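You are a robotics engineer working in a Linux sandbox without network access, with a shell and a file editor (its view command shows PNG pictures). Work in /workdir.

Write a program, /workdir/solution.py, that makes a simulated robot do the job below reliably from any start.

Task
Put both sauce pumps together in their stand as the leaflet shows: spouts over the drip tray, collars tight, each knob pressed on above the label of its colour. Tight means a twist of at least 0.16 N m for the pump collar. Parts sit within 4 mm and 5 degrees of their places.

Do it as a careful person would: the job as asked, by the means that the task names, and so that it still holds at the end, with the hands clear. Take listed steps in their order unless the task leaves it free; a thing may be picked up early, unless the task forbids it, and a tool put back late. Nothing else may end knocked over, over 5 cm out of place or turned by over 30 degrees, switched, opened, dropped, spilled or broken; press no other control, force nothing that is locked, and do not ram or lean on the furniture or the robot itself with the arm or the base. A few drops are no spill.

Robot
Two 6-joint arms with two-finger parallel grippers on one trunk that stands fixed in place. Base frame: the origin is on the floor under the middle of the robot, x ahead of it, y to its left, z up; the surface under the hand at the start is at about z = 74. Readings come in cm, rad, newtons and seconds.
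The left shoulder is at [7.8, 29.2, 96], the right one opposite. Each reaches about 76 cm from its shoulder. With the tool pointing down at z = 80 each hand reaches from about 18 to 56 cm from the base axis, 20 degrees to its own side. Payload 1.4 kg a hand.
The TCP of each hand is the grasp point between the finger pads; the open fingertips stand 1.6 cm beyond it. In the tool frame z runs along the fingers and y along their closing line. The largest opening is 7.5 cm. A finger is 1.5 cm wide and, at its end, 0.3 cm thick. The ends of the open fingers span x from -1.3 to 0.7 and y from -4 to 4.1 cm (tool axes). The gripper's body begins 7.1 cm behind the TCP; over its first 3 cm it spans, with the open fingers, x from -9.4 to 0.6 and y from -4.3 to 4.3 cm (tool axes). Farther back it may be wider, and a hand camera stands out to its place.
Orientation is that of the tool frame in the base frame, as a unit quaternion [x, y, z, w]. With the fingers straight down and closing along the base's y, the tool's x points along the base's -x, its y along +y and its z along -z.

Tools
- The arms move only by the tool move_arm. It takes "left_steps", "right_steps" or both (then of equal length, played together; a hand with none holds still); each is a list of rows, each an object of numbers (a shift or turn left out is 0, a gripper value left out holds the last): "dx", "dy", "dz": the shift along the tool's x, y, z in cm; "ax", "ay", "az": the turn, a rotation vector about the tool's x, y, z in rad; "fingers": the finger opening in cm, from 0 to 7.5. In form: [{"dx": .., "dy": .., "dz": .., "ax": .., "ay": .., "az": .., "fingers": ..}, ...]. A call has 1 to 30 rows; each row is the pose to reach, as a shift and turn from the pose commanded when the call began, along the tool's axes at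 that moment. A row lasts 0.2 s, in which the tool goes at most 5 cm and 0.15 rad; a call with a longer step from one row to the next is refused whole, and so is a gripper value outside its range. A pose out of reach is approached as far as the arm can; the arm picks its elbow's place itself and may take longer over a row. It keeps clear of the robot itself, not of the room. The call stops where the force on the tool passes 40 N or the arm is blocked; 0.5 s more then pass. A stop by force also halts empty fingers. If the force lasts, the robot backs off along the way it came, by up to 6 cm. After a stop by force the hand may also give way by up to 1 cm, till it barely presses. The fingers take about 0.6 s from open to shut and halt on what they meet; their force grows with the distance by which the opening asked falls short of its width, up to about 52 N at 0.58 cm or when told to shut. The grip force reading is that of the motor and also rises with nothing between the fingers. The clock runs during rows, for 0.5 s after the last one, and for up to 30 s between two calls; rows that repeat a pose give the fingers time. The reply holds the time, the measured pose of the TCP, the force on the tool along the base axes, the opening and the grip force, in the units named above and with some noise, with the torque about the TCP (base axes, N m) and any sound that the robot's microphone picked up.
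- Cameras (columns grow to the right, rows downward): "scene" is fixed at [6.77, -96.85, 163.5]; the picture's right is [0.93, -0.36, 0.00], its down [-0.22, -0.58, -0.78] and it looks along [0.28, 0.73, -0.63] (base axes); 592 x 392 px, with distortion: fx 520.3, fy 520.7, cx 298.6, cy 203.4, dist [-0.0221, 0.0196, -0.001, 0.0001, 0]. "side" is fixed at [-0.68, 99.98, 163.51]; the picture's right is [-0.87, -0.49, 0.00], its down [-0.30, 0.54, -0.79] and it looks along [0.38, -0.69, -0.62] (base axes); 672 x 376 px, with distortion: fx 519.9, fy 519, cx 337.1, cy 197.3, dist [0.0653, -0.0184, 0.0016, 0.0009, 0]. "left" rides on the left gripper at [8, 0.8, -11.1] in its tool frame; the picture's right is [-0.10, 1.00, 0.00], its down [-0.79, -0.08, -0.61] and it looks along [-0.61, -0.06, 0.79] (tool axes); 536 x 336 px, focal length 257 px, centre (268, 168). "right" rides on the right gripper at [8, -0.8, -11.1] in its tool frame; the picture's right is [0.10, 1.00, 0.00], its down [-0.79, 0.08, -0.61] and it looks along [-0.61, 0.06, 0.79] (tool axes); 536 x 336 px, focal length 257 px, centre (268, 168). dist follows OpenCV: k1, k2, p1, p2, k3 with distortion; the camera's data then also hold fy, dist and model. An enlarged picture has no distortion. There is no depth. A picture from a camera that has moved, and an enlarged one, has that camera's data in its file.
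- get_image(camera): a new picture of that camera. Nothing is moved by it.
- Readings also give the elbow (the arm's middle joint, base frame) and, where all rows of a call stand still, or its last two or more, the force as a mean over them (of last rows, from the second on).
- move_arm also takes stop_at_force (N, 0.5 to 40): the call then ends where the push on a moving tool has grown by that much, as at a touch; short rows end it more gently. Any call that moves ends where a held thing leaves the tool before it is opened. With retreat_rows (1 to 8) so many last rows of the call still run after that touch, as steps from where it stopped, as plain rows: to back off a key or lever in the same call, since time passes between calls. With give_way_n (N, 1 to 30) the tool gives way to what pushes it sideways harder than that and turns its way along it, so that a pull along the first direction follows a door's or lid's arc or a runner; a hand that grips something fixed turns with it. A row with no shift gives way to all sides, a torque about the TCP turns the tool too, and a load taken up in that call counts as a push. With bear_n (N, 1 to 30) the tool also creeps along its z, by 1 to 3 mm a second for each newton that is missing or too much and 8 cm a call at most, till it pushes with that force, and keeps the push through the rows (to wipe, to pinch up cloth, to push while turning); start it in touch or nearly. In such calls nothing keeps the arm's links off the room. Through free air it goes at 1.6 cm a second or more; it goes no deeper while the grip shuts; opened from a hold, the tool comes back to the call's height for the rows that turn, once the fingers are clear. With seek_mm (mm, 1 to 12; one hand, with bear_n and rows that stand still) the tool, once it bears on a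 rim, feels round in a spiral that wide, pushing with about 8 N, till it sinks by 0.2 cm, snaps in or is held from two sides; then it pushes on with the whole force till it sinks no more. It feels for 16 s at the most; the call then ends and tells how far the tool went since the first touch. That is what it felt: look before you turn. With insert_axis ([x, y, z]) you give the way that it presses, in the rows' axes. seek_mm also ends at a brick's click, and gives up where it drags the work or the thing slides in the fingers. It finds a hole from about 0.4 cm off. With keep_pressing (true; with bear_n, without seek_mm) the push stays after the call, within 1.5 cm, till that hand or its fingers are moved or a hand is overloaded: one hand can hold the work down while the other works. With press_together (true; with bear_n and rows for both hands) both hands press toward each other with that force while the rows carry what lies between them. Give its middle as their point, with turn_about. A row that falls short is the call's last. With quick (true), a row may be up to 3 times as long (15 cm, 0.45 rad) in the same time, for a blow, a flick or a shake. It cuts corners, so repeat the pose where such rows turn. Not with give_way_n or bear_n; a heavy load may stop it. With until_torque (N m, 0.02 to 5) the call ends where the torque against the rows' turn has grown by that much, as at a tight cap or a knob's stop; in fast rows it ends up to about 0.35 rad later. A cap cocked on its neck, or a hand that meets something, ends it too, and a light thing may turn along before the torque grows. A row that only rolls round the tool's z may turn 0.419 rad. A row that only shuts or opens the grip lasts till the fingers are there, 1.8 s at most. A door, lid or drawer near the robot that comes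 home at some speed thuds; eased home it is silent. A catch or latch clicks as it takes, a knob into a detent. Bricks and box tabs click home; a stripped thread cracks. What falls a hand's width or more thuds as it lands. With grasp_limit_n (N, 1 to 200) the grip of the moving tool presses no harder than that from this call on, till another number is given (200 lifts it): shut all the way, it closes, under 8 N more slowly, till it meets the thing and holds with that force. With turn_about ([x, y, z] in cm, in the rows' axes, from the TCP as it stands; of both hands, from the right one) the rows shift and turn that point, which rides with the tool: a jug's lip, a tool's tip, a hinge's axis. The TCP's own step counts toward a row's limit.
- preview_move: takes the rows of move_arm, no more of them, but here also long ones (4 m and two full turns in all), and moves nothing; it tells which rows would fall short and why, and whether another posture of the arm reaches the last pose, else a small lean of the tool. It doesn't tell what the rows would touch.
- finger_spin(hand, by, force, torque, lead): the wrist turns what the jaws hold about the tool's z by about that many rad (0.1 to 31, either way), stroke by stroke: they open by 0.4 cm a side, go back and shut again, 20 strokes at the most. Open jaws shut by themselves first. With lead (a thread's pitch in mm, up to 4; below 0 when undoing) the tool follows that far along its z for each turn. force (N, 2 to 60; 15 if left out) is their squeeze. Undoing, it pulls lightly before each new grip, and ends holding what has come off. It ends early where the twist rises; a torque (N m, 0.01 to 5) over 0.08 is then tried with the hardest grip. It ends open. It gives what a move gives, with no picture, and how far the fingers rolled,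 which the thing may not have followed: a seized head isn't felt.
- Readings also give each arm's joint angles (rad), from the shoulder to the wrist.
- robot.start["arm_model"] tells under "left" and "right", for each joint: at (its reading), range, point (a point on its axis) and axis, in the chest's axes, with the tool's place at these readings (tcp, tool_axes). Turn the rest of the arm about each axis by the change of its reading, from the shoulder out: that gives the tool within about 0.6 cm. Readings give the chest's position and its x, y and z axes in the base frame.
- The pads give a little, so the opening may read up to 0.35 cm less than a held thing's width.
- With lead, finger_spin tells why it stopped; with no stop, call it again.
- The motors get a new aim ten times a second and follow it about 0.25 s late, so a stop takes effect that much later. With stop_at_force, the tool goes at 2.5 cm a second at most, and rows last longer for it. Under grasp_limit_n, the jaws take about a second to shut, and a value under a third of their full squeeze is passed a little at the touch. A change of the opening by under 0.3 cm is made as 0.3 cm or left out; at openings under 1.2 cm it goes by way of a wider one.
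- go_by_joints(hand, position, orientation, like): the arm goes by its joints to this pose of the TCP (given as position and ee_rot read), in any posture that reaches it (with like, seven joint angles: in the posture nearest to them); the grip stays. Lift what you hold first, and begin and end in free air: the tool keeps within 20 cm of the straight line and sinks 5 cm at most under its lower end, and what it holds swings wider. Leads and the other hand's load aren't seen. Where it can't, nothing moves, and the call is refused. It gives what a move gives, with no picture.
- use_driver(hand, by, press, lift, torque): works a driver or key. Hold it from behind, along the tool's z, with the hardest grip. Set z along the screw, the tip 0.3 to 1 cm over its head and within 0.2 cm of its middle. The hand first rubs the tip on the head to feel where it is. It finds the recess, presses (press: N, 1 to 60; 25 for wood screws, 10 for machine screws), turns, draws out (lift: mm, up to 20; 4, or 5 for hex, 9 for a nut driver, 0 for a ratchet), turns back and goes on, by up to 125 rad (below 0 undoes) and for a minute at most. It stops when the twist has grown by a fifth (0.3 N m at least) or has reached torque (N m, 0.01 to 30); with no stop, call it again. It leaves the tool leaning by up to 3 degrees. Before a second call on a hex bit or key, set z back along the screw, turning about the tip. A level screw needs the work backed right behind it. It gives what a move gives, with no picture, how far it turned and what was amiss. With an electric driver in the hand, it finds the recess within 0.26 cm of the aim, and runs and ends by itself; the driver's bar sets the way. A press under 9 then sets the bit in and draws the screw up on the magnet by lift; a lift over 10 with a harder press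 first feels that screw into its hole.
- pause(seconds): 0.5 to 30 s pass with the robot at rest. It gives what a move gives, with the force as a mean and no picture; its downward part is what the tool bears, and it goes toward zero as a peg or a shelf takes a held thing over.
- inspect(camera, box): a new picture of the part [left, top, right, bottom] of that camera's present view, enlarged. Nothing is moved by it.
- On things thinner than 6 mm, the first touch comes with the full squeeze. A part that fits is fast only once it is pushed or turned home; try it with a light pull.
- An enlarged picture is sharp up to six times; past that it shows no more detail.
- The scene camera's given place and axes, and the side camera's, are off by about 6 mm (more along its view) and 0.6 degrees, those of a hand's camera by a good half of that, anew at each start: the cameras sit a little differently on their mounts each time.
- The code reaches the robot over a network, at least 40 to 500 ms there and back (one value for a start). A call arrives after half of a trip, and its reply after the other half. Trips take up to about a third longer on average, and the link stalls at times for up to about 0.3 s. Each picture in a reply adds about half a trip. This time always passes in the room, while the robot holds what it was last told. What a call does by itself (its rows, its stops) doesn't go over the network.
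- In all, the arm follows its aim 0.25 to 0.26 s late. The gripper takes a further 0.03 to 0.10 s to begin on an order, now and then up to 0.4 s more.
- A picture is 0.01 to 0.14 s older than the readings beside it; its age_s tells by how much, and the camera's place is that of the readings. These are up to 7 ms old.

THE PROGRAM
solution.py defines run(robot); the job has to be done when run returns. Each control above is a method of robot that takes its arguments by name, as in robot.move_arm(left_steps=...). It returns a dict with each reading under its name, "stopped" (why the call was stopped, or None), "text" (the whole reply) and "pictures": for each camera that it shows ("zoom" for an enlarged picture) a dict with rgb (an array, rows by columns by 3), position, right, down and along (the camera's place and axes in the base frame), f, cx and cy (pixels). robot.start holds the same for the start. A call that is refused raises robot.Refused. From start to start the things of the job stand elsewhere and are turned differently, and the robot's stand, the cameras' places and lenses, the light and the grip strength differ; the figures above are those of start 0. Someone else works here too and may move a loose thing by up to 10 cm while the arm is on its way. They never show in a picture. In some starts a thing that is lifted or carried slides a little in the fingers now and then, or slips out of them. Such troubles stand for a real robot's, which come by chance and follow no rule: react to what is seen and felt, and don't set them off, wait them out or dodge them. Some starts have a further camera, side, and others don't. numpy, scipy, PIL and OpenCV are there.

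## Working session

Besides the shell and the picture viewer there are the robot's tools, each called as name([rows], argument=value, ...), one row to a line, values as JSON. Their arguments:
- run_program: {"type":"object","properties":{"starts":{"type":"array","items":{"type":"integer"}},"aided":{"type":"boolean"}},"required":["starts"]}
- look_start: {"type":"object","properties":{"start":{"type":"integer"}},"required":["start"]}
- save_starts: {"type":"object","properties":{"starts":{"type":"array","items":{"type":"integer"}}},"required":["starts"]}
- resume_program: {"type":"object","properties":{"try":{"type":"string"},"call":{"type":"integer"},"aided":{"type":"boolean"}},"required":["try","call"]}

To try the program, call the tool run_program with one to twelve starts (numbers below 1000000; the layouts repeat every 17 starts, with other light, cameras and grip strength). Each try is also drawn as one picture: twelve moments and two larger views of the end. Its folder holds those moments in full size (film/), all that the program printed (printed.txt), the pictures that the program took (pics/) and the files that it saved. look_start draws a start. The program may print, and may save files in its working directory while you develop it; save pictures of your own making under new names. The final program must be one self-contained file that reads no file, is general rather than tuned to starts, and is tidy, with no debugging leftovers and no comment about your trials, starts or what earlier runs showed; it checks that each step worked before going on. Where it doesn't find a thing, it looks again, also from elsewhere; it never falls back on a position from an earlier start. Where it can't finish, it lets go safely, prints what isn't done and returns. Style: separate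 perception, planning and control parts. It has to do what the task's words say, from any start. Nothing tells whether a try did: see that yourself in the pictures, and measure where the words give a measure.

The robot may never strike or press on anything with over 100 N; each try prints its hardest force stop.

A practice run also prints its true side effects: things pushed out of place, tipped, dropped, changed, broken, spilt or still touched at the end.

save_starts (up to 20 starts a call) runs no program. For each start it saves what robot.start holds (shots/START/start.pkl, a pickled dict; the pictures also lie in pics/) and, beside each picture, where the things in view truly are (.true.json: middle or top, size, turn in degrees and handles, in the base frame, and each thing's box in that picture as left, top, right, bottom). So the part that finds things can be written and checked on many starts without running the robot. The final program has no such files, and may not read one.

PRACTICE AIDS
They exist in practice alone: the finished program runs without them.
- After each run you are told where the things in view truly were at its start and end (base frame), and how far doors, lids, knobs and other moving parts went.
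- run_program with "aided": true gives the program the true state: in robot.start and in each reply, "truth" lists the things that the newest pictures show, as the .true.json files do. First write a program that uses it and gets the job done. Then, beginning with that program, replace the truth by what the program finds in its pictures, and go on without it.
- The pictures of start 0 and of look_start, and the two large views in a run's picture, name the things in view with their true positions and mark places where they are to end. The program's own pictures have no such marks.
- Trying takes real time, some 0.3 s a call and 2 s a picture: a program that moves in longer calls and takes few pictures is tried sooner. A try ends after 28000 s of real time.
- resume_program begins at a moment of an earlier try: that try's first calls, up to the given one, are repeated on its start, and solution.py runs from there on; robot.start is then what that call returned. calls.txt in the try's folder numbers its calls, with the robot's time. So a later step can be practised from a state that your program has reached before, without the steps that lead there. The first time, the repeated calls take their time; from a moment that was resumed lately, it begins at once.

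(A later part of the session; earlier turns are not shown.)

View /workdir/runs/049_start146/film.png

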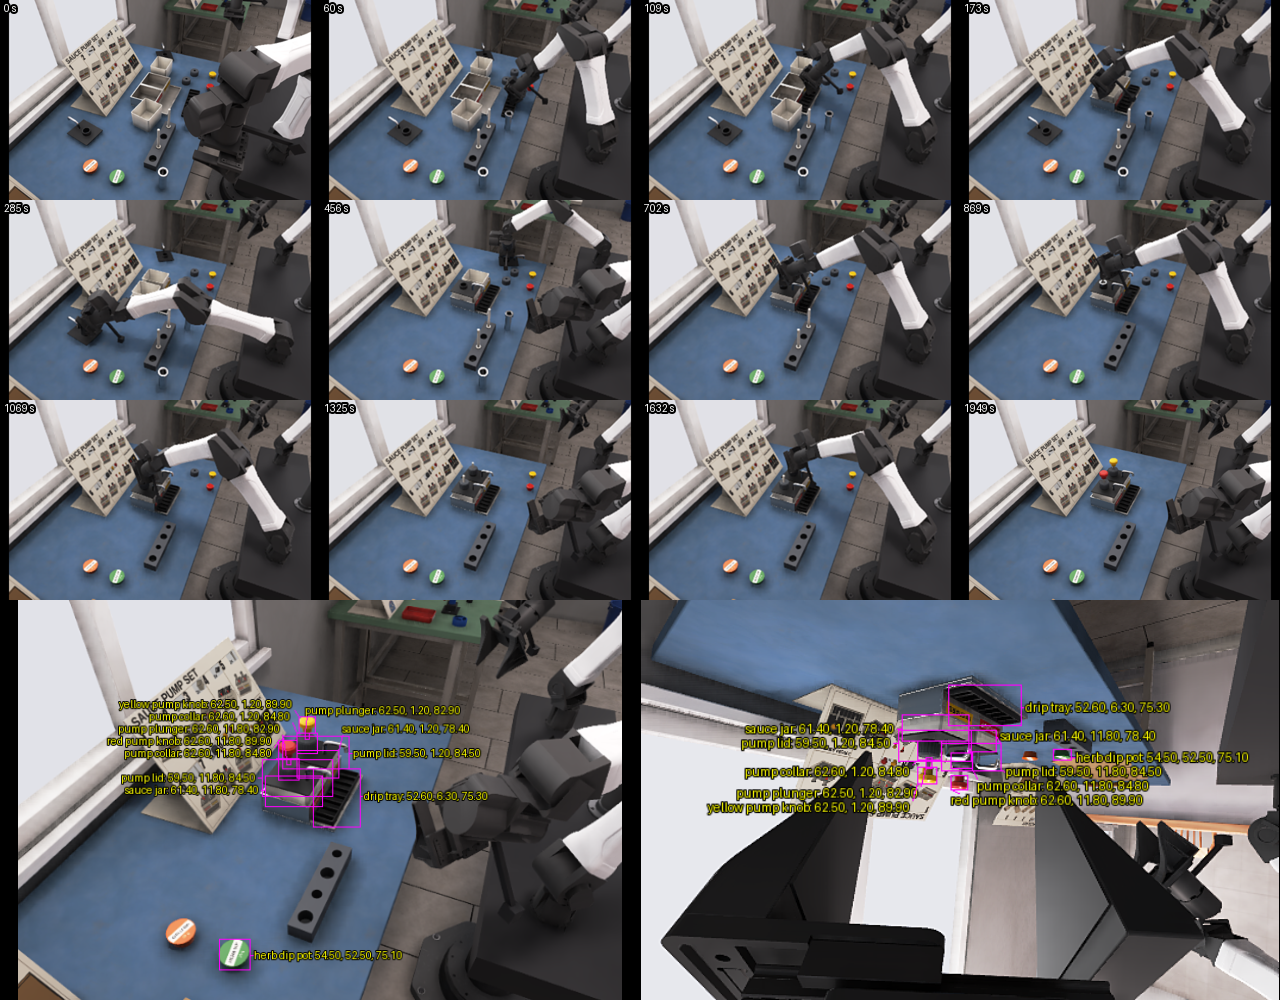

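```bash
cd /workdir; cp solution.py dev/fallback_049.py; cat src/j_skills.py
```

```text
from i_control import *  # build:drop
TR = []  # build:drop

# ---------------------------------------------------------------- skills: looking round


class Lost(Trouble):
    """A thing is not where it was thought to be."""

    def __init__(self, thing):
        super().__init__(f"the {thing.kind} is not where it was")
        self.thing = thing


class Moved(Trouble):
    """A thing was found a little way off, so that the plan for it no longer holds."""


def around(frame, radius, low, high):
    return apply(frame, [(x, y, z) for x in (-radius, radius) for y in (-radius, radius) for z in (low, high)])


class Worker:
    """Both arms and all cameras."""

    VIEWS = ((30, 34, 101, 0, 10), (44, 20, 100, -25, 14), (54, 36, 98, 5, 25))
    MORE_VIEWS = ((36, 12, 100, -55, 10), (52, 22, 97, -50, 35), (32, 40, 98, -45, 30), (44, 40, 99, 20, 14), (24, 24, 98, -10, 8))

    def __init__(self, world):
        self.world, self.finder = world, Finder(world)
        self.arms = {hand: Arm(world, hand) for hand in world.hands.values()}
        self.fixed_cameras = [camera for camera in world.cameras.values() if camera.carrier is None]
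        self.snapped = set()

    def log(self, *what):  # build:drop
        pass  # build:drop

    def park(self, hand, busy=()):
        """Draw the hand back, with its camera on the stand; or aside, if the other hand needs room for the poses busy."""
        base = hand.kinematics.base * [1, 1, 0]
        position = base + [19.8, 3 * hand.side, 96]
        toward = next((stand.position for stand in self.world.of_kind("stand")), (55, 0, 0)) - position
        goal = pose(position, tool_rotation(math.atan2(toward[1], toward[0]), 0.87))
        other, q = self.other(hand), hand.rough_joints(goal)
        postures = [other.rough_joints(shifted(T, rise * UP)) for T in busy for rise in (0, 6, 12)]
        if any(posture is not None and arms_apart(hand, q, other, posture) < 15 for posture in postures):
            goal = flat_pose(*base, 0.9 * hand.side) @ pose(-base) @ goal
        if gap(goal, hand.T)[0] > 4:
            self.arms[hand].travel(goal, fingers=OPEN)

    def other(self, hand):
        return next(other for other in self.arms if other is not hand)

    def park_all(self):
        for hand in sorted(self.arms, key=lambda hand: hand.T[1, 3] * hand.side):
            self.park(hand)

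    def make_room(self, hand, *goals):
        self.park(self.other(hand), [hand.T, *goals])

    def survey_from_afar(self):
        for camera in self.fixed_cameras:
            for middle in (-26, 26):
                self.finder.survey(camera, np.array(lattice((26, 55, 84), middle + np.array([-28, 0, 28]), TABLE + 3)))

    def visit(self, hand, views, until):
        for x, y, z, heading, pitch in views:
            if until():
                break
            try:
                self.arms[hand].travel(pose((x, y * hand.side, z), tool_rotation(math.radians(heading * hand.side), math.radians(pitch))))
            except Trouble:
                continue
            self.finder.survey(self.world.cameras[hand.name])
        self.park(hand)

    def explore(self):
        """The first look round: it finds the things and the obstacles, and how the arms and cameras truly stand."""
        for hand in self.arms:
            self.world.find_fingers(hand)
        self.park_all()
        self.survey_from_afar()
        for hand in self.arms:
            self.visit(hand, self.VIEWS, until=lambda: False)
            self.finder.survey(self.world.cameras[hand.name])
        self.world.ground.explain(self.world.things)
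        self.search(lambda: not self.finder.missing() and self.finder.labels_read())

    def search(self, found):
        """Look from ever more places until found() holds."""
        if found():
            return
        self.park_all()
        for (stray, poses), camera in itertools.product(dict(self.finder.strays).items(), self.world.cameras.values()):
            if stray in self.finder.strays:
                self.finder.survey(camera, around(flat_pose(*poses[-1][:2, 3], TABLE), 14, 0, 8))
        if not found():
            self.survey_from_afar()
        for views in (self.VIEWS, self.MORE_VIEWS):
            for hand in self.arms:
                self.visit(hand, views, until=found)
        self.world.ground.explain(self.world.things)

    def look_again(self, things):
        """Check the obstacles and these loose things anew, from all sides."""
        self.search(lambda: False)
        for thing in things:
            self.find_again(thing)

    def review(self, views, things):
        """Fit parts that a touch may have moved within their play."""
        def loosen(scale):
            for thing in things:
                thing.jolt(thing.T, scale * np.array(PLAY.get(thing.kind, np.zeros(6))))
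        return self.world.refit(views, things, loosen)

    def locate(self, views, thing, frame, sigmas):
        """Find a thing that may have moved by about sigmas, along and about the axes of frame."""
        support = self.world.refit(views, [thing], lambda scale: thing.jolt(frame, scale * np.array(sigmas)))
        if support.get(thing, 1) < 0.42:
            raise Lost(thing)

    def find_again(self, thing):
        """See that a loose thing is still about where it was."""
        views = self.world.views(thing.points())
        self.world.fit(views, [other for other in self.world.things if other is not thing])
        self.locate(views, thing, flat_pose(*thing.position), [0.1, 0.1, 0, 0, 0, 0.015 * thing.shows_yaw()])

    def take_stock(self, things):
        """Glance over these loose things; one is gone if the bare table shows where it stood."""
        views = self.world.views(np.vstack([thing.points() for thing in things]), self.fixed_cameras) if things else {}
        support = self.world.fit(views, things + self.world.of_kind("stand"))
        for thing in things:
            if support.get(thing, 1) < 0.5 and any(Sight(self.world, *view).shows_table_at(thing.points()) for view in views.items()):
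                raise Lost(thing)

    def hover(self, hand, thing, tool, rise, opening):
        """Bring the hand over the pose tool (in the thing's frame), and see that all is still as planned."""
        planned, arm = thing.T, self.arms[hand]
        arm.travel(shifted(thing.T @ tool, rise * UP), fingers=opening)
        self.find_again(thing)
        self.take_stock([other for other in self.world.of_kind("rack", *SUPPORTS) if other.carrier is None and other is not thing])
        if gap(planned, thing.T)[0] > 1.2:
            raise Moved(f"the {thing.kind} has moved")
        arm.settle(shifted(thing.T @ tool, rise * UP), within=0.15, rounds=3)

    def draw_nearer(self, thing, pull):
        """Slide a thing out from where it can't be grasped; it has to be searched for afterwards."""
        hand, arm = pull.hand, self.arms[pull.hand]
        self.make_room(hand, thing.T @ pull.tool)
        self.hover(hand, thing, pull.tool, 3, 0.0)
        start = thing.T @ pull.tool
        arm.settle(shifted(start, 0.5 * UP), within=0.12, rounds=3)
        arm.bear(start, 1, apply(start, PAD))
        self.log("pressed", TR, (inverse(start) @ hand.T)[:3, 3])  # build:drop
        arm.sweep([shifted(start, s * pull.shift) for s in np.linspace(0, 1, 24)], -1.0 * UP)
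        self.log("pulled", hand.T[:3, 3] - start[:3, 3], pull.shift)  # build:drop
        arm.glide(shifted(hand.T, 4 * UP), 0.8)
        self.finder.lose(thing, shifted(thing.T, pull.shift))


PLAY = {"jar": [0.06, 0.06, 0.004, 0.001, 0.001, 0.008], "lid": [0.04, 0.04, 0.015, 0.002, 0.002, 0.01],
        "barrel": [0.01, 0.01, 0.015, 0.002, 0.002, 0], "plunger": [0.01, 0.01, 0.02, 0.004, 0.004, 0],
        "collar": [0.02, 0.02, 0.05, 0.005, 0.005, 0], "knob": [0.03, 0.03, 0.03, 0.005, 0.005, 0]}


# ---------------------------------------------------------------- skills: carrying and fitting


def heading_of(tool):
    return math.atan2(-tool[0, 1], tool[1, 1])


class Carry:
    """One hand takes a thing, brings it to a socket, fits it there and lets go."""

    SLIP = [0.2, 0.01, 0.2, 0.005, 0.04, 0.005]

    def __init__(self, worker, thing, transfer):
        self.worker, self.world, self.thing = worker, worker.world, thing
        self.hand, self.arm, self.grasp, self.swing = transfer.hand, worker.arms[transfer.hand], transfer.pick, transfer.swing
        self.origin = Socket(thing.kind, None, thing.position, rest=pose(rotation=thing.T[:3, :3]))
        self.aim(transfer.socket, transfer.place.tool)

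    def aim(self, socket, tool):
        self.socket, self.placing = socket, socket.seat() @ tool

    def run(self):
        self.worker.make_room(self.hand, self.thing.T @ self.swing @ self.grasp.tool, self.placing)
        self.take()
        self.bring()
        self.insert()
        if self.thing.kind == "knob" and self.socket.support is not None:
            self.press()
        self.let_go()
        self.check()

    def rise(self, tool):
        """How far the hand has to go up from this pose for its fingers to be clear of the thing."""
        return max(0.0, self.thing.points()[:, 2].max() - apply(tool, (0, 0, 1.6))[2]) + 2.2

    def take(self):
        thing, hand, arm, hold = self.thing, self.hand, self.arm, self.grasp.hold
        tool = lambda: thing.T @ self.swing @ self.grasp.tool
        self.worker.hover(hand, thing, self.swing @ self.grasp.tool, self.rise(tool()), hold.opening)
        arm.glide(tool())
        self.world.fit(self.world.views(thing.points(), [self.world.cameras[hand.name]]), [thing])
        arm.settle(tool(), within=0.1, rounds=4)
        arm.set_fingers(0)
        self.worker.log("closed", hand.opening, TR)  # build:drop
        if not self.holds():
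            raise Trouble(f"the fingers missed the {thing.kind}")
        self.attach()
        arm.glide(shifted(hand.T, 4 * UP), 1.0, tremor=0)

    def holds(self):
        return -0.4 < self.hand.opening - self.grasp.hold.width < 0.25 and self.hand.opening > 0.1

    def attach(self):
        """The pads have centred and squared the thing."""
        thing, hand, hold = self.thing, self.hand, self.grasp.hold
        thing.value = thing.value @ self.swing
        thing.jolt(thing.T, [0, 0, 1.5 * tilt_of(self.swing), 0, 0, 0])
        thing.hand_to(hand, np.zeros(6))
        pads, into = hand.T @ pose(PAD), thing.value
        thing.jolt(pads, [0.06, 0.3, 0.06, 0.05, 0.012, 0.05])
        rows = thing.motion_in(hand, pads)
        matrix, residual = [rows[1]], [-apply(into, self.grasp.contact[:3, 3])[1]]
        for line in [UP] + [cross(self.grasp.tool[:3, 1], UP)] * bool(hold.headings):
            matrix.append(cross(into[:3, :3] @ line, [0, 1, 0]) @ rows[3:])
            residual.append(-into[1, :3] @ line)
        self.world.belief.measure(np.array(matrix), np.array(residual), [0.04, 0.012, 0.015][:len(matrix)])

    def look(self):
        """See from all sides where the socket is, and where the thing sits in the fingers now."""
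        if not self.holds():
            raise Lost(self.thing)
        views = self.world.views(self.scene())
        self.worker.review(views, self.socket.supports())
        self.worker.locate(views, self.thing, self.hand.T @ pose(PAD), self.SLIP)
        self.worker.log("in hand", (self.thing.value @ self.grasp.tool)[:3, 3], np.degrees(rotvec(self.thing.value @ self.grasp.tool)))  # build:drop

    def tool(self, height, offset=np.eye(4)):
        """The hand's pose that has the thing this high over its seat."""
        goal, out = shifted(self.socket.seat() @ offset, height * UP), inverse(self.thing.value)
        if self.thing.shape.period == 0:
            goal = goal @ flat_pose(0, 0, 0, heading_of(inverse(goal) @ self.placing) - heading_of(out))
        return goal @ out

    def off_seat(self):
        return inverse(self.socket.seat()) @ self.thing.T

    def height(self):
        return self.thing.position[2] - self.socket.seat()[2, 3]

    def scene(self):
        """The points worth a close look: the thing and the socket's mouth."""
        socket, shape = self.socket, self.thing.shape
        mouth = socket.tip + socket.depth
        return np.vstack([self.thing.points(), around(socket.seat(), 0.6 * shape.radius if shape.period else 3, mouth - 3, mouth)])

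    def line_up(self, height, offset=np.eye(4)):
        """Look from all sides, then steer the thing's tip to this height over the seat."""
        self.look()
        self.arm.settle(self.tool(height, offset), apply(self.thing.value, self.socket.tip * UP), 0.07)
        self.worker.log("lined up", TR, self.off_seat()[:3, 3], 10 * self.thing.doubt(self.socket.support, self.thing.T)[:3])  # build:drop

    def bring(self):
        socket, arm = self.socket, self.arm
        mouth = socket.tip + socket.depth
        arm.travel(shifted(self.tool(mouth + 2.5), socket.standoff), self.thing)
        self.worker.make_room(self.hand, self.tool(0))
        self.look()
        near = shifted(self.tool(mouth + 0.8), 0.3 * socket.standoff)
        arm.glide(near)
        arm.learn(near)
        if socket.support is not None:
            self.line_up(mouth + 0.5)
        if socket.tip:
            arm.settle(self.tool(socket.depth + 0.5), apply(self.thing.value, socket.tip * UP), 0.07)

    def sink(self, offset):
        """Let the thing down step by step; returns whether it got to its seat."""
        arm, depth = self.arm, self.socket.depth
        while self.height() > 0.15:
            before = self.height()
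            step = 0.8 if before > depth - 0.4 else min(2.0, before + 0.2)
            arm.glide(self.tool(before - step, offset), 0.4)
            self.worker.log("down", self.off_seat()[:3, 3], step)  # build:drop
            if before - self.height() < 0.6 * step and self.height() > 0.15:
                before = self.height()
                arm.bear(self.tool(before - 0.15, offset), 3, self.thing.position)
                self.worker.log("bear", self.off_seat()[:3, 3])  # build:drop
                if before - self.height() < 0.25:
                    return self.height() < self.socket.slack
        arm.bear(self.tool(self.height() - 0.1, offset), 3, self.thing.position)
        return True

    def insert(self):
        offset = np.eye(4)
        for miss in range(7):
            if self.sink(offset) or self.socket.support is None:
                return
            height = self.height() + 0.6
            self.arm.glide(self.tool(height))
            size, angle = 0.06 * min(miss, 3), 2.4 * miss
            offset = flat_pose(size * math.cos(angle), size * math.sin(angle), 0, 0.07 * size * (-1) ** miss)
            self.line_up(height, offset)
        raise Trouble(f"the {self.thing.kind} does not go in")

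    def press(self):
        """Push straight down, ever harder, until the thing snaps home."""
        for newtons in (17, 22, 28):
            if self.arm.push(self.thing.position, newtons):
                return self.worker.snapped.add(self.socket.support)
            self.line_up(self.height())
        raise Trouble(f"the {self.thing.kind} does not snap on")

    def let_go(self):
        self.arm.glide(self.hand.T)
        self.thing.hand_to(self.socket.support, np.zeros(6))
        self.arm.set_fingers(self.grasp.hold.opening)
        self.arm.glide(shifted(self.hand.T, self.rise(self.hand.T) * UP), 0.8)

    def check(self):
        """See where the thing has come to rest."""
        thing, socket = self.thing, self.socket
        sway, upright = np.array([0.12, 0.12, 0.25, 0.03, 0.03, 0.015 * bool(thing.shape.period)]), not tilt_of(socket.rest)
        if upright and socket.support is None:
            thing.jolt(thing.T, 3 * sway)
            self.rest([0.02, 0.003, 0.003])
            sway[2:5] = 0
        views = self.world.views(self.scene())
        self.worker.review(views, socket.supports())
        self.worker.locate(views, thing, thing.T, sway)
        self.worker.log("released", self.off_seat()[:3, 3], np.degrees(rotvec(self.off_seat())))  # build:drop
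        if upright and socket.holds(thing):
            self.rest([0.3 * socket.slack, 0.015, 0.015])

    def rest(self, sigmas):
        """The thing stands level in its seat."""
        off, frame = self.off_seat(), pose(self.thing.position, self.socket.seat()[:3, :3])
        rows = self.thing.motion_in(self.socket.support, frame)[2:5]
        self.world.belief.measure(rows, np.array([-off[2, 3], off[1, 2], -off[0, 2]]), sigmas)

    def put_aside(self):
        """Set the held thing down, by feel, on a free place or else where it came from."""
        relief, thing, options = Relief(self.world), self.thing, [(9.0, self.origin, self.grasp.tool)]
        for spot in table_spots(thing, relief):
            for heading in [self.grasp.heading] if thing.shape.period else np.radians(range(-60, 61, 20)):
                tool = flat_pose(0, 0, 0, heading - self.grasp.heading) @ self.grasp.tool
                options.append((grasp_cost(self.hand, relief, spot.T @ tool, self.grasp.hold, 6), spot.socket, tool))
        for cost, socket, tool in sorted(options, key=lambda option: option[0]):
            self.aim(socket, tool)
            if math.isfinite(cost) and PathFinder(self.world, self.hand, thing).legs_to(self.tool(3)):
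                self.arm.travel(self.tool(3), thing)
                self.arm.settle(self.tool(1), within=0.15, rounds=2)
                self.insert()
                return self.let_go()
        raise Trouble(f"there is no place to set the {thing.kind} down")


# ---------------------------------------------------------------- skills: screwing


class Screwing:
    """Turns a collar down with a grip so light that the fingers slip once it is tight, then tests the twist."""

    LEAD, HOME = 0.31, 1.7
    LIGHT_GRIP, FIRM_GRIP, TEST_TWIST, LEAST_TWIST = 10.0, 25.0, 0.42, 0.3

    def __init__(self, worker, collar, lid, axis):
        self.worker, self.world, self.collar, self.lid, self.axis = worker, worker.world, collar, lid, axis
        self.hold = HOLDS["collar"][0]
        sweep = best_sweep(self.world, collar, apply(lid.T, (NECK_X, 0, self.HOME)))
        if sweep is None:
            raise Trouble("no hand can turn the collar")
        self.hand, self.pitch, self.first, self.last = sweep
        self.arm, self.middle = worker.arms[self.hand], (self.first + self.last) / 2
        self.stack = [collar, lid, lid.carrier, lid.carrier.carrier]
        self.worker.log("sweep", self.hand.name, np.degrees(sweep[1:]))  # build:drop

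    def tool(self, heading, position=None):
        return flat_pose(*(self.collar.position if position is None else position)) @ Grasp(self.hold, heading, self.pitch).tool

    def on_axis(self, turned=0.0):
        """Where the collar belongs in the stand, at the height it has after turning by so much."""
        return np.append(self.axis()[:2], self.collar.position[2] + self.LEAD * turned / (2 * math.pi))

    def height(self):
        return apply(inverse(self.lid.T), self.collar.position)[2]

    def look(self, everyone=True):
        cameras = None if everyone else [self.world.cameras[self.hand.name]]
        self.worker.review(self.world.views(around(self.collar.T, 6, -2, 4), cameras), self.stack)

    def approach(self):
        self.worker.make_room(self.hand, self.tool(self.first), self.tool(self.last))
        self.arm.travel(shifted(self.tool(self.middle), 5 * UP), fingers=self.hold.opening)
        self.look()
        self.arm.settle(shifted(self.tool(self.middle), 5 * UP), within=0.2, rounds=2)
        self.arm.glide(self.tool(self.middle))

    def leave(self):
        self.swing_to(self.middle)
        self.arm.glide(shifted(self.hand.T, 6 * UP), 0.8)
        self.look()

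    def swing_to(self, heading):
        now = heading_of(self.hand.T)
        if abs(heading - now) > 0.1:
            self.arm.follow([self.tool(h) for h in np.linspace(now, heading, 2 + int(abs(heading - now) / 0.1))[1:]])

    def grip(self, heading, newtons):
        self.swing_to(heading)
        self.arm.settle(self.tool(heading), within=0.15, rounds=3)
        self.arm.set_fingers(0, newtons)
        if abs(self.hand.opening - self.hold.width) > 0.4:
            raise Trouble("the fingers missed the collar")

    def release(self):
        self.arm.glide(self.hand.T)
        self.arm.set_fingers(self.hold.opening)

    def stroke(self, start, end, grip, push):
        self.grip(start, grip)
        headings = np.linspace(start, end, 2 + int(abs(end - start) / 0.08))
        drift = (self.collar.position - self.on_axis()) * np.linspace(1, -3, len(headings)).clip(0)[:, None]
        self.arm.sweep([self.tool(h, self.on_axis(h - start) + d) for h, d in zip(headings, drift)], -push * UP)
        self.release()
        sinking = self.LEAD * (end - start) / (2 * math.pi)
        self.collar.nudge(np.array([0, 0, max(sinking, min(0, self.HOME - self.height())), 0, 0, 0]))
        self.look(everyone=False)
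        self.worker.log("stroke", TR, "grip %.0f height %.2f" % (grip, self.height()), self.collar.position - self.on_axis())  # build:drop

    def withstands(self):
        """Whether the collar, firmly held, twice bears a good twist without giving way."""
        self.grip(self.middle + 0.15, self.FIRM_GRIP)
        at, twists = self.collar.position, []
        while len(twists) < 6 and min(twists[-2:] + [len(twists) - 1]) < self.LEAST_TWIST:
            self.arm.glide(self.tool(heading_of(self.hand.T)), wrench=(0, 0, -2, 0, 0, -self.TEST_TWIST), at=at)
            twists.append(-self.arm.wrench(at)[5])
            TR.append(round(self.arm.reply[self.hand.name + "_wrist_torque"][2], 2))  # build:drop
        self.worker.log("twists", np.array(twists), TR[-len(twists):])  # build:drop
        self.release()
        self.look()
        return min(twists[-2:]) >= self.LEAST_TWIST

    def tighten(self):
        self.collar.hand_to(self.lid, np.zeros(6))
        self.approach()
        grip, heights = self.LIGHT_GRIP, [self.height()]
        for count in range(60):
            home = self.height() < self.HOME + 0.04
            self.stroke(self.first, max(self.last, self.first - 0.9) if home else self.last, grip, 4 if self.height() > 2.1 else 2)
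            if count % 5 == 4:
                self.look()
            heights.append(self.height())
            if home or self.stalled(heights):
                heights = [self.height()]
                if not self.withstands():
                    grip = min(1.15 * grip, 1.6 * self.LIGHT_GRIP)
                elif self.height() > self.HOME + 0.2:
                    self.back_off()
                else:
                    return self.straighten()
        raise Trouble("the collar does not get tight")

    def stalled(self, heights):
        """Whether the last turn has failed to bring the collar down."""
        strokes = 1 + int(5 / (self.first - self.last))
        return len(heights) > strokes and heights[-1 - strokes] - heights[-1] < 0.08

    def back_off(self):
        """Undo a collar that has jammed on its way."""
        for _ in range(1 + int(5 / (self.first - self.last))):
            self.stroke(self.last, self.first, self.FIRM_GRIP, 1)

    def astray(self):
        """How far the pump is from the middle of its bay, and by how much it is turned."""
        return np.linalg.norm(self.collar.position - self.on_axis()), wrap(yaw_of(self.lid.T) - yaw_of(self.stack[-1].T))

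    def is_straight(self):
        shift, turn = self.astray()
        self.worker.log("astray", round(shift, 2), round(math.degrees(turn), 1), self.collar.position - self.on_axis())  # build:drop
        return shift < 0.15 and abs(turn) < 0.03

    def straighten(self):
        """Bring the pump back to the middle of its play, by the collar."""
        for _ in range(4):
            if self.is_straight():
                break
            self.grip(self.middle, self.LIGHT_GRIP)
            self.look()
            before, at = self.hand.T, self.collar.position
            goal = flat_pose(*self.on_axis(), -self.astray()[1]) @ pose(-at) @ before
            self.arm.settle(goal, apply(inverse(before), at), 0.07, 4)
            self.worker.log("centred", TR)  # build:drop
            moved = self.hand.T @ inverse(before)
            self.arm.set_fingers(self.hold.opening)
            self.lid.value = inverse(self.lid.carrier.T) @ flat_pose(*apply(moved, at)[:2], at[2], yaw_of(moved)) @ pose(-at) @ self.lid.T
            self.lid.jolt(self.collar.T, [0.1, 0.1, 0, 0, 0, 0.025])
            self.look()
        self.leave()
```

```bash
cd /workdir; sed -n 1,330p src/h_planning.py
```

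```text
from g_search import *  # build:drop

# ---------------------------------------------------------------- planning: room for the hand


class Relief:
    """The height of all that stands on the table, grown by several margins."""

    CELL, CORNER, CELLS = Ground.CELL / 2, Ground.CORNER, Ground.CELLS * 2
    MARGINS = (0.1, 0.3, 0.6, 1.0, 1.8)

    def __init__(self, world, without=(), extra=()):
        bodies = [t for t in world.things if t not in without and not in_hand(t)] + list(extra)
        height, self.table = (layer.repeat(2, 0).repeat(2, 1) for layer in (world.ground.heights, world.ground.bare))
        height[:int((PLATFORM_FRONT - self.CORNER[0]) / self.CELL) + 1] = PLATFORM_TOP
        for body in bodies:
            points = apply(body.T, body.shape.surface(0.2 if body.shape.radius < 18 else 0.4))
            np.maximum.at(height, self.cells(points), points[:, 2])
        self.layers, self.costs = [], {}
        for margin in self.MARGINS:
            size = 2 * int(margin / self.CELL) + 1
            self.layers.append(cv2.dilate(height, cv2.getStructuringElement(cv2.MORPH_ELLIPSE, (size, size))))
        self.room = None

    def cells(self, points):
        return tuple(np.clip(((points[:, :2] - self.CORNER) / self.CELL).astype(int), 0, self.CELLS - 1).T)

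    def table_room(self):
        """For each cell, how far the bare table reaches round it."""
        if self.room is None:
            bare = (self.layers[1] < TABLE) & self.table
            self.room = self.CELL * cv2.distanceTransform(bare.astype(np.uint8), cv2.DIST_L2, 5)
        return self.room

    def headroom(self, points, level):
        """For each point, how high it is over whatever stands within that level's margin."""
        return points[:, 2] - self.layers[level][self.cells(points)]

    def clearance(self, points, may_skim):
        """The widest margin that the points keep; those marked may pass close over things."""
        cells, kept = self.cells(points), 0.0
        for margin, layer in zip(self.MARGINS, self.layers):
            if np.any(points[:, 2] - np.where(may_skim, 0.05, margin) < np.maximum(layer[cells], TABLE)):
                break
            kept = margin
        return kept


def in_hand(thing):
    while isinstance(thing, Thing):
        thing = thing.carrier
    return thing is not None


@functools.lru_cache(maxsize=64)
def hand_cloud(opening, side):
    """Points on the hand, densest at the fingertips."""
    shape = hand_shape(opening, side)
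    fine, coarse = shape.surface(0.3), shape.surface(0.9)
    return np.vstack([fine[fine[:, 2] > -1.5], coarse[coarse[:, 2] <= -1.5]])


def arm_spheres(hand, q):
    """Centres of spheres, 5 cm in radius, that cover the forearm, the wrist and the hand."""
    p, _, T = hand.kinematics.joints_in_space(q)
    s = np.linspace(0, 1, 6)[:, None]
    return np.vstack([p[2] + s * (p[3] - p[2]), p[4], apply(T, [(-4.4, 0, -17), (-4.4, 0, -10), (-3, 0, -4), (6, 0, -11)])])


BALL = 5 * unit([(x, y, -z) for x in (-1, 0, 1) for y in (-1, 0, 1) for z in (0.1, 1)])


def arms_apart(hand, q, other, other_q):
    return np.linalg.norm(arm_spheres(hand, q)[:, None] - arm_spheres(other, other_q), axis=2).min()


def arm_cloud(hand, q):
    return (arm_spheres(hand, q)[:8, None] + BALL).reshape(-1, 3)


def ease(hand, q):
    """How comfortably the arm takes this posture: the least room, in rad, that a joint has left."""
    return -1.0 if q is None else min(hand.kinematics.margin(q), 0.5 * (q[2] - hand.kinematics.stretched) - 0.1)


# ---------------------------------------------------------------- planning: grasps


class Hold:
    """A way to hold a kind of thing that stands upright.

    The pads close on the vertical line through at, and the fingertips reach down to the height tips.
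    headings are the directions, in the thing's frame, in which the hand may lean; None means any.
    """

    def __init__(self, at, tips, width, opening, headings=None):
        self.at, self.tips, self.width, self.opening, self.headings = at, tips, width, opening, headings

    def position(self, R, pitch):
        return np.append(self.at - (R @ PAD)[:2], self.tips + 1.6 * math.cos(pitch) + 0.45 * math.sin(pitch))


class CrossHold:
    """A way to hold a round thing from any direction: at a level on its axis, with the fingertips reaching past it."""

    def __init__(self, level, past, width, opening):
        self.level, self.past, self.width, self.opening, self.headings = level, past, width, opening, None

    def position(self, R, pitch):
        bite = np.clip((self.past - 0.68 * abs(math.cos(pitch))) / max(abs(math.sin(pitch)), 0.1), -0.2, 0.8)
        return self.level * UP - R @ (-0.22, 0, 1.6 - bite)


PAD = np.array([-0.45, 0.0, 0.35])
HOLDS = {
    "tray": [Hold((x, 0), 0.6, 0.38, 2.0, (heading,)) for heading, x in ((0, -0.4), (math.pi, 0.4))],
    "jar": [Hold((0, y), 5.7, 0.3, 2.2, (0, math.pi)) for y in (-4.33, 4.33)]
    + [Hold((x, 0), 5.7, 0.3, 2.2, (-math.pi / 2, math.pi / 2)) for x in (-5.33, 5.33)],
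    "lid": [Hold((NECK_X, 0), 1.35, 3.5, 5.2)],
    "barrel": [Hold((0, 0), 8.85, 3.38, 5.2)],
    "plunger": [Hold((0, 0), 11.0, 1.02, 3.0)],
    "collar": [Hold((0, 0), 0.55, 4.6, 6.2)],
    "knob": [Hold((0, 0), 1.2, 3.8, 5.6)],
}
CROSS_HOLDS = {
    "barrel": [CrossHold(9.4, 1.1, 3.38, 5.2)],
    "plunger": [CrossHold(9.5, 0.52, 1.02, 3.0), CrossHold(2.0, 0.75, 1.88, 3.6)],
    "collar": [CrossHold(1.4, 0.9, 4.6, 6.2)],
    "knob": [CrossHold(2.1, 1.0, 3.8, 5.6)],
}
ROD_HOLDS = {
    "barrel": [CrossHold(level, 0.8, 2.6, opening) for level in (1.6, 4.5, 7.2) for opening in (4.4, OPEN)],
    "plunger": [CrossHold(level, 0.45, 1.02, opening) for level in (5.5, 8.5, 11.8) for opening in (2.8, 6.0)],
}
TIGHT_HOLDS = {
    "lid": [Hold((NECK_X, 0), 1.7, 3.5, 4.3), Hold((-6.6, 0), 4.1, 0.98, 3.0, (0, math.pi))],
    "barrel": [Hold((0, 0), 9.0, 3.38, 4.2)],
    "collar": [Hold((0, 0), 1.2, 4.6, 5.4)],
    "knob": [Hold((0, 0), 1.6, 3.8, 4.6)],
}
PITCHES = [math.radians(p) for p in range(-10, 72, 4)]
ALL_PITCHES = [math.radians(p) for p in range(-177, 180, 6)]


class Grasp:
    """A hold with the hand's heading and pitch; tool is the hand's pose in the thing's frame."""

    def __init__(self, hold, heading, pitch):
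        self.hold, self.heading, self.pitch = hold, heading, pitch
        R = tool_rotation(heading, pitch)
        self.tool = pose(hold.position(R, pitch), R)
        self.contact = self.tool @ pose(PAD)


@functools.lru_cache(maxsize=None)
def grasps_for(kind, hold, pitch):
    """All grasps with this hold and pitch in which the hand itself keeps off the thing."""
    shape = SHAPES[kind]
    tests = [(cloud[cloud[:, 2] < depth], room) for cloud, depth, room in (
        (hand_cloud(hold.opening, 1), 2, 0.15), (hand_cloud(hold.width, -1), -3.5, 0.05), (hand_cloud(hold.opening, -1), -6, 0.5))]
    clear = lambda grasp: all(shape.distance(apply(grasp.tool, cloud)).min() > room for cloud, room in tests)
    grasps = [Grasp(hold, heading, pitch) for heading in hold.headings or np.radians(np.arange(0, 360, 10))]
    if shape.period == 0:
        return grasps if clear(grasps[0]) else []
    return [grasp for grasp in grasps if clear(grasp)]


LEAST_COST = 1.1


def grasp_cost(hand, relief, T, hold, rise):
    """What speaks against the hand being at T with this hold and going straight up from there; inf if it can't."""
    q, cloud = hand.rough_joints(T), hand_cloud(hold.opening, hand.side)
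    clearance = relief.clearance(apply(T, cloud), cloud[:, 2] > -0.5) if ease(hand, q) >= 0.04 else 0
    room = min(ease(hand, q), ease(hand, hand.rough_joints(shifted(T, rise * UP)))) if clearance else 0
    if room < 0.04 or relief.headroom(arm_cloud(hand, q), -1).min() < 0:
        return math.inf
    across = max(0.0, -hand.side * T[1, 3] - 12)
    return 0.6 / clearance + 0.35 / min(room, 0.45) + 0.4 * abs(q[4] - math.pi / 2) + 0.06 * across


class Station:
    """A pose of a thing, with the cost of each grasp on it there."""

    def __init__(self, kind, T, relief, rise=6.0, socket=None):
        self.kind, self.T, self.relief, self.rise, self.socket, self.costs = kind, T, relief, rise, socket, {}
        self.fallen, self.swing = tilt_of(T) > 0.8, np.eye(4)

    def options(self, hand, hold, pitch):
        if (hand, hold, pitch) not in self.costs:
            self.costs[hand, hold, pitch] = np.array([self.cost(hand, grasp) for grasp in grasps_for(self.kind, hold, pitch)])
        return self.costs[hand, hold, pitch]

    def cost(self, hand, grasp):
        T, known = self.T @ grasp.tool, self.relief.costs
        fitting = self.socket is not None and self.socket.support is not None
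        if T[2, 2] > 0.1 or abs(T[2, 1]) > 0.35 or fitting and grasp.hold not in HOLDS[self.kind]:
            return math.inf
        key = hand, grasp.hold, self.rise, np.rint(T * 97).astype(int).tobytes()
        if key not in known:
            passed = [T] if self.socket is None else [shifted(T, shift) for shift in self.socket.way_in()]
            known[key] = max(grasp_cost(hand, self.relief, at, grasp.hold, self.rise) for at in passed) + 4 * T[2, 1] ** 2
        return known[key]

    def holds(self):
        """The holds and pitches to try here, and what each hold costs; a tight one only brings a thing out."""
        if self.fallen:
            return dict.fromkeys(CROSS_HOLDS.get(self.kind, ()), 0.0), ALL_PITCHES
        return dict.fromkeys(HOLDS[self.kind], 0.0) | dict.fromkeys(TIGHT_HOLDS.get(self.kind, ()), 1.5), PITCHES

    def least_cost(self, hands):
        """The cost of the best grasp on the thing here."""
        (holds, pitches), least = self.holds(), math.inf
        for hold, pitch, hand in itertools.product(holds, pitches[::2], hands):
            if least > holds[hold] + LEAST_COST + 0.2:
                least = min(least, holds[hold] + self.options(hand, hold, pitch).min(initial=math.inf))
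        return least


class Swung(Station):
    """The pose into which a lying rod swings when the fingers shut on it with this hold, aslant by angle."""

    def __init__(self, thing, relief, hold, angle):
        pivot = apply(thing.T, hold.level * UP)
        super().__init__(thing.kind, flat_pose(*pivot, angle) @ pose(-pivot) @ thing.T, relief)
        self.hold, self.angle, self.swing = hold, angle, inverse(thing.T) @ self.T

    def holds(self):
        return {self.hold: 2 * abs(self.angle)}, ALL_PITCHES


# ---------------------------------------------------------------- planning: where things go, and by which route


class Socket:
    """A place for a thing: its point at the height tip meets the point mouth of the support, then sinks by depth.

    It is first lowered at standoff from there (support's axes); rest is the way it lies, if not upright.
    """

    SLACK = {"collar": 0.45, "knob": 0.35, "lid": 0.22}

    def __init__(self, kind, support, mouth, depth=0.0, tip=0.0, yaw=0.0, standoff=(0, 0, 0), rest=np.eye(4)):
        self.kind, self.support, self.mouth, self.depth, self.tip, self.yaw = kind, support, mouth, depth, tip, yaw
        self.standoff, self.rest, self.slack = self.frame()[:3, :3] @ standoff, rest, self.SLACK.get(kind, 0.3)

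    def frame(self):
        return np.eye(4) if self.support is None else self.support.T

    def seat(self):
        frame = self.frame()
        return flat_pose(*(apply(frame, self.mouth) - (self.tip + self.depth) * UP), yaw_of(frame) + self.yaw) @ self.rest

    def way_in(self):
        """The shifts from the seat at which the thing goes down."""
        return [np.zeros(3)] + [self.standoff + self.depth * UP] * bool(self.standoff.any())

    def holds(self, thing):
        off = inverse(self.seat()) @ thing.T
        square = tilt_of(off) < 0.045 and abs(yaw_of(off)) < 0.15 if thing.shape.period else tilt_of(off) < 0.1
        return square and abs(off[2, 3]) < self.slack and np.hypot(*off[:2, 3]) < 0.6

    def station(self, relief):
        return Station(self.kind, self.seat(), relief, max(6.0, self.tip + self.depth + 3), self)

    def supports(self):
        chain, thing = [], self.support
        while thing is not None:
            chain.append(thing)
            thing = thing.carrier
        return chain


SUPPORTS = {"tray": "stand", "jar": "stand", "lid": "jar", "barrel": "lid", "plunger": "barrel", "collar": "plunger",
            "knob": "plunger"}


def sockets_for(kind, side, support):
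    """The places, all equally good, that the leaflet gives a thing on this support."""
    if kind == "tray":
        return [Socket(kind, support, (LEDGE_X, 0, 1.16), 1.16 - STAND_FLOOR, yaw=yaw, standoff=(-2, 0, 0))
                for yaw in (0, math.pi)]
    if kind == "jar":
        return [Socket(kind, support, (0, side * BAY_Y, 5.58), 5.58 - STAND_FLOOR, yaw=yaw) for yaw in (0, math.pi)]
    if kind == "lid":
        return [Socket(kind, support, (0, 0, 7.98), 0.71, yaw=math.pi * (support.T[0, 0] < 0))]
    mouth, depth, tip = {"barrel": ((NECK_X, 0, NECK_TOP), 8.78, 0), "plunger": ((0, 0, 10.13), 9.53, 0),
                         "collar": ((0, 0, 13.4), 3.3, 2.33), "knob": ((0, 0, 13.4), 1.1, 0)}[kind]
    return [Socket(kind, support, mouth, depth, tip)]


def table_spots(thing, relief, most=8, rest=np.eye(4)):
    """Roomy places on the table where the thing can be set down, at several turns."""
    grid = np.array([(x, y, TABLE) for x in np.arange(30, 66, 1.5) for y in np.arange(-45, 46, 1.5)])
    room = relief.table_room()[relief.cells(grid)]
    at, period = HOLDS[thing.kind][0].at if thing.kind == "lid" else (0, 0), thing.shape.period
    yaws = np.arange(0, period - 0.01, math.radians(20 if period > 4 else 15)) if period else [0.0]
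    if tilt_of(rest) > 0:
        yaws = np.radians(np.arange(0, 360, 45))
    cloud, spots = apply(rest, thing.shape.surface(1.0)), []
    merit = np.minimum(room, thing.shape.radius + 6) - 0.08 * np.abs(grid[:, 0] - 47) - 99 * (room < 3.5)
    for _ in range(most):
        k = merit.argmax()
        if merit[k] < 0:
            break
        for T in (flat_pose(*grid[k], yaw) @ pose((-at[0], -at[1], 0)) for yaw in yaws):
            if relief.table_room()[relief.cells(apply(T, cloud))].min() > 1.2:
                spots.append(Socket(thing.kind, None, T[:3, 3], yaw=yaw_of(T), rest=rest).station(relief))
        merit[np.linalg.norm(grid - grid[k], axis=1) < 9] = -99
    return spots


class Transfer:
    """One hand takes a thing with the grasp pick, which moves it by swing, and sets it into the socket with the grasp place."""

    def __init__(self, cost, hand=None, pick=None, swing=None, place=None, socket=None):
        self.cost, self.hand, self.pick, self.swing, self.place, self.socket = cost, hand, pick, swing, place, socket


def best_transfer(hands, source, targets, failed=()):
    """The cheapest transfer to one of the targets; those that resemble a failed one cost more."""
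    best, kind = Transfer(math.inf), source.kind
    holds, pitches = source.holds()
    for hold, pitch, hand in itertools.product(holds, sorted(pitches, key=lambda pitch: abs(pitch - 0.65)), hands):
        extra = sum(0.5 + 1.5 * math.exp(-abs(pitch - old.pick.pitch) / 0.12) for old in failed if old.hand is hand)
        extra += holds[hold] + (0 if source.fallen else 4 * (pitch - 0.65) ** 2)
        if extra + 2 * LEAST_COST > best.cost:
            continue
        grasps, picks = grasps_for(kind, hold, pitch), source.options(hand, hold, pitch)
        for target in targets if picks.min(initial=math.inf) + extra + LEAST_COST < best.cost else ():
```

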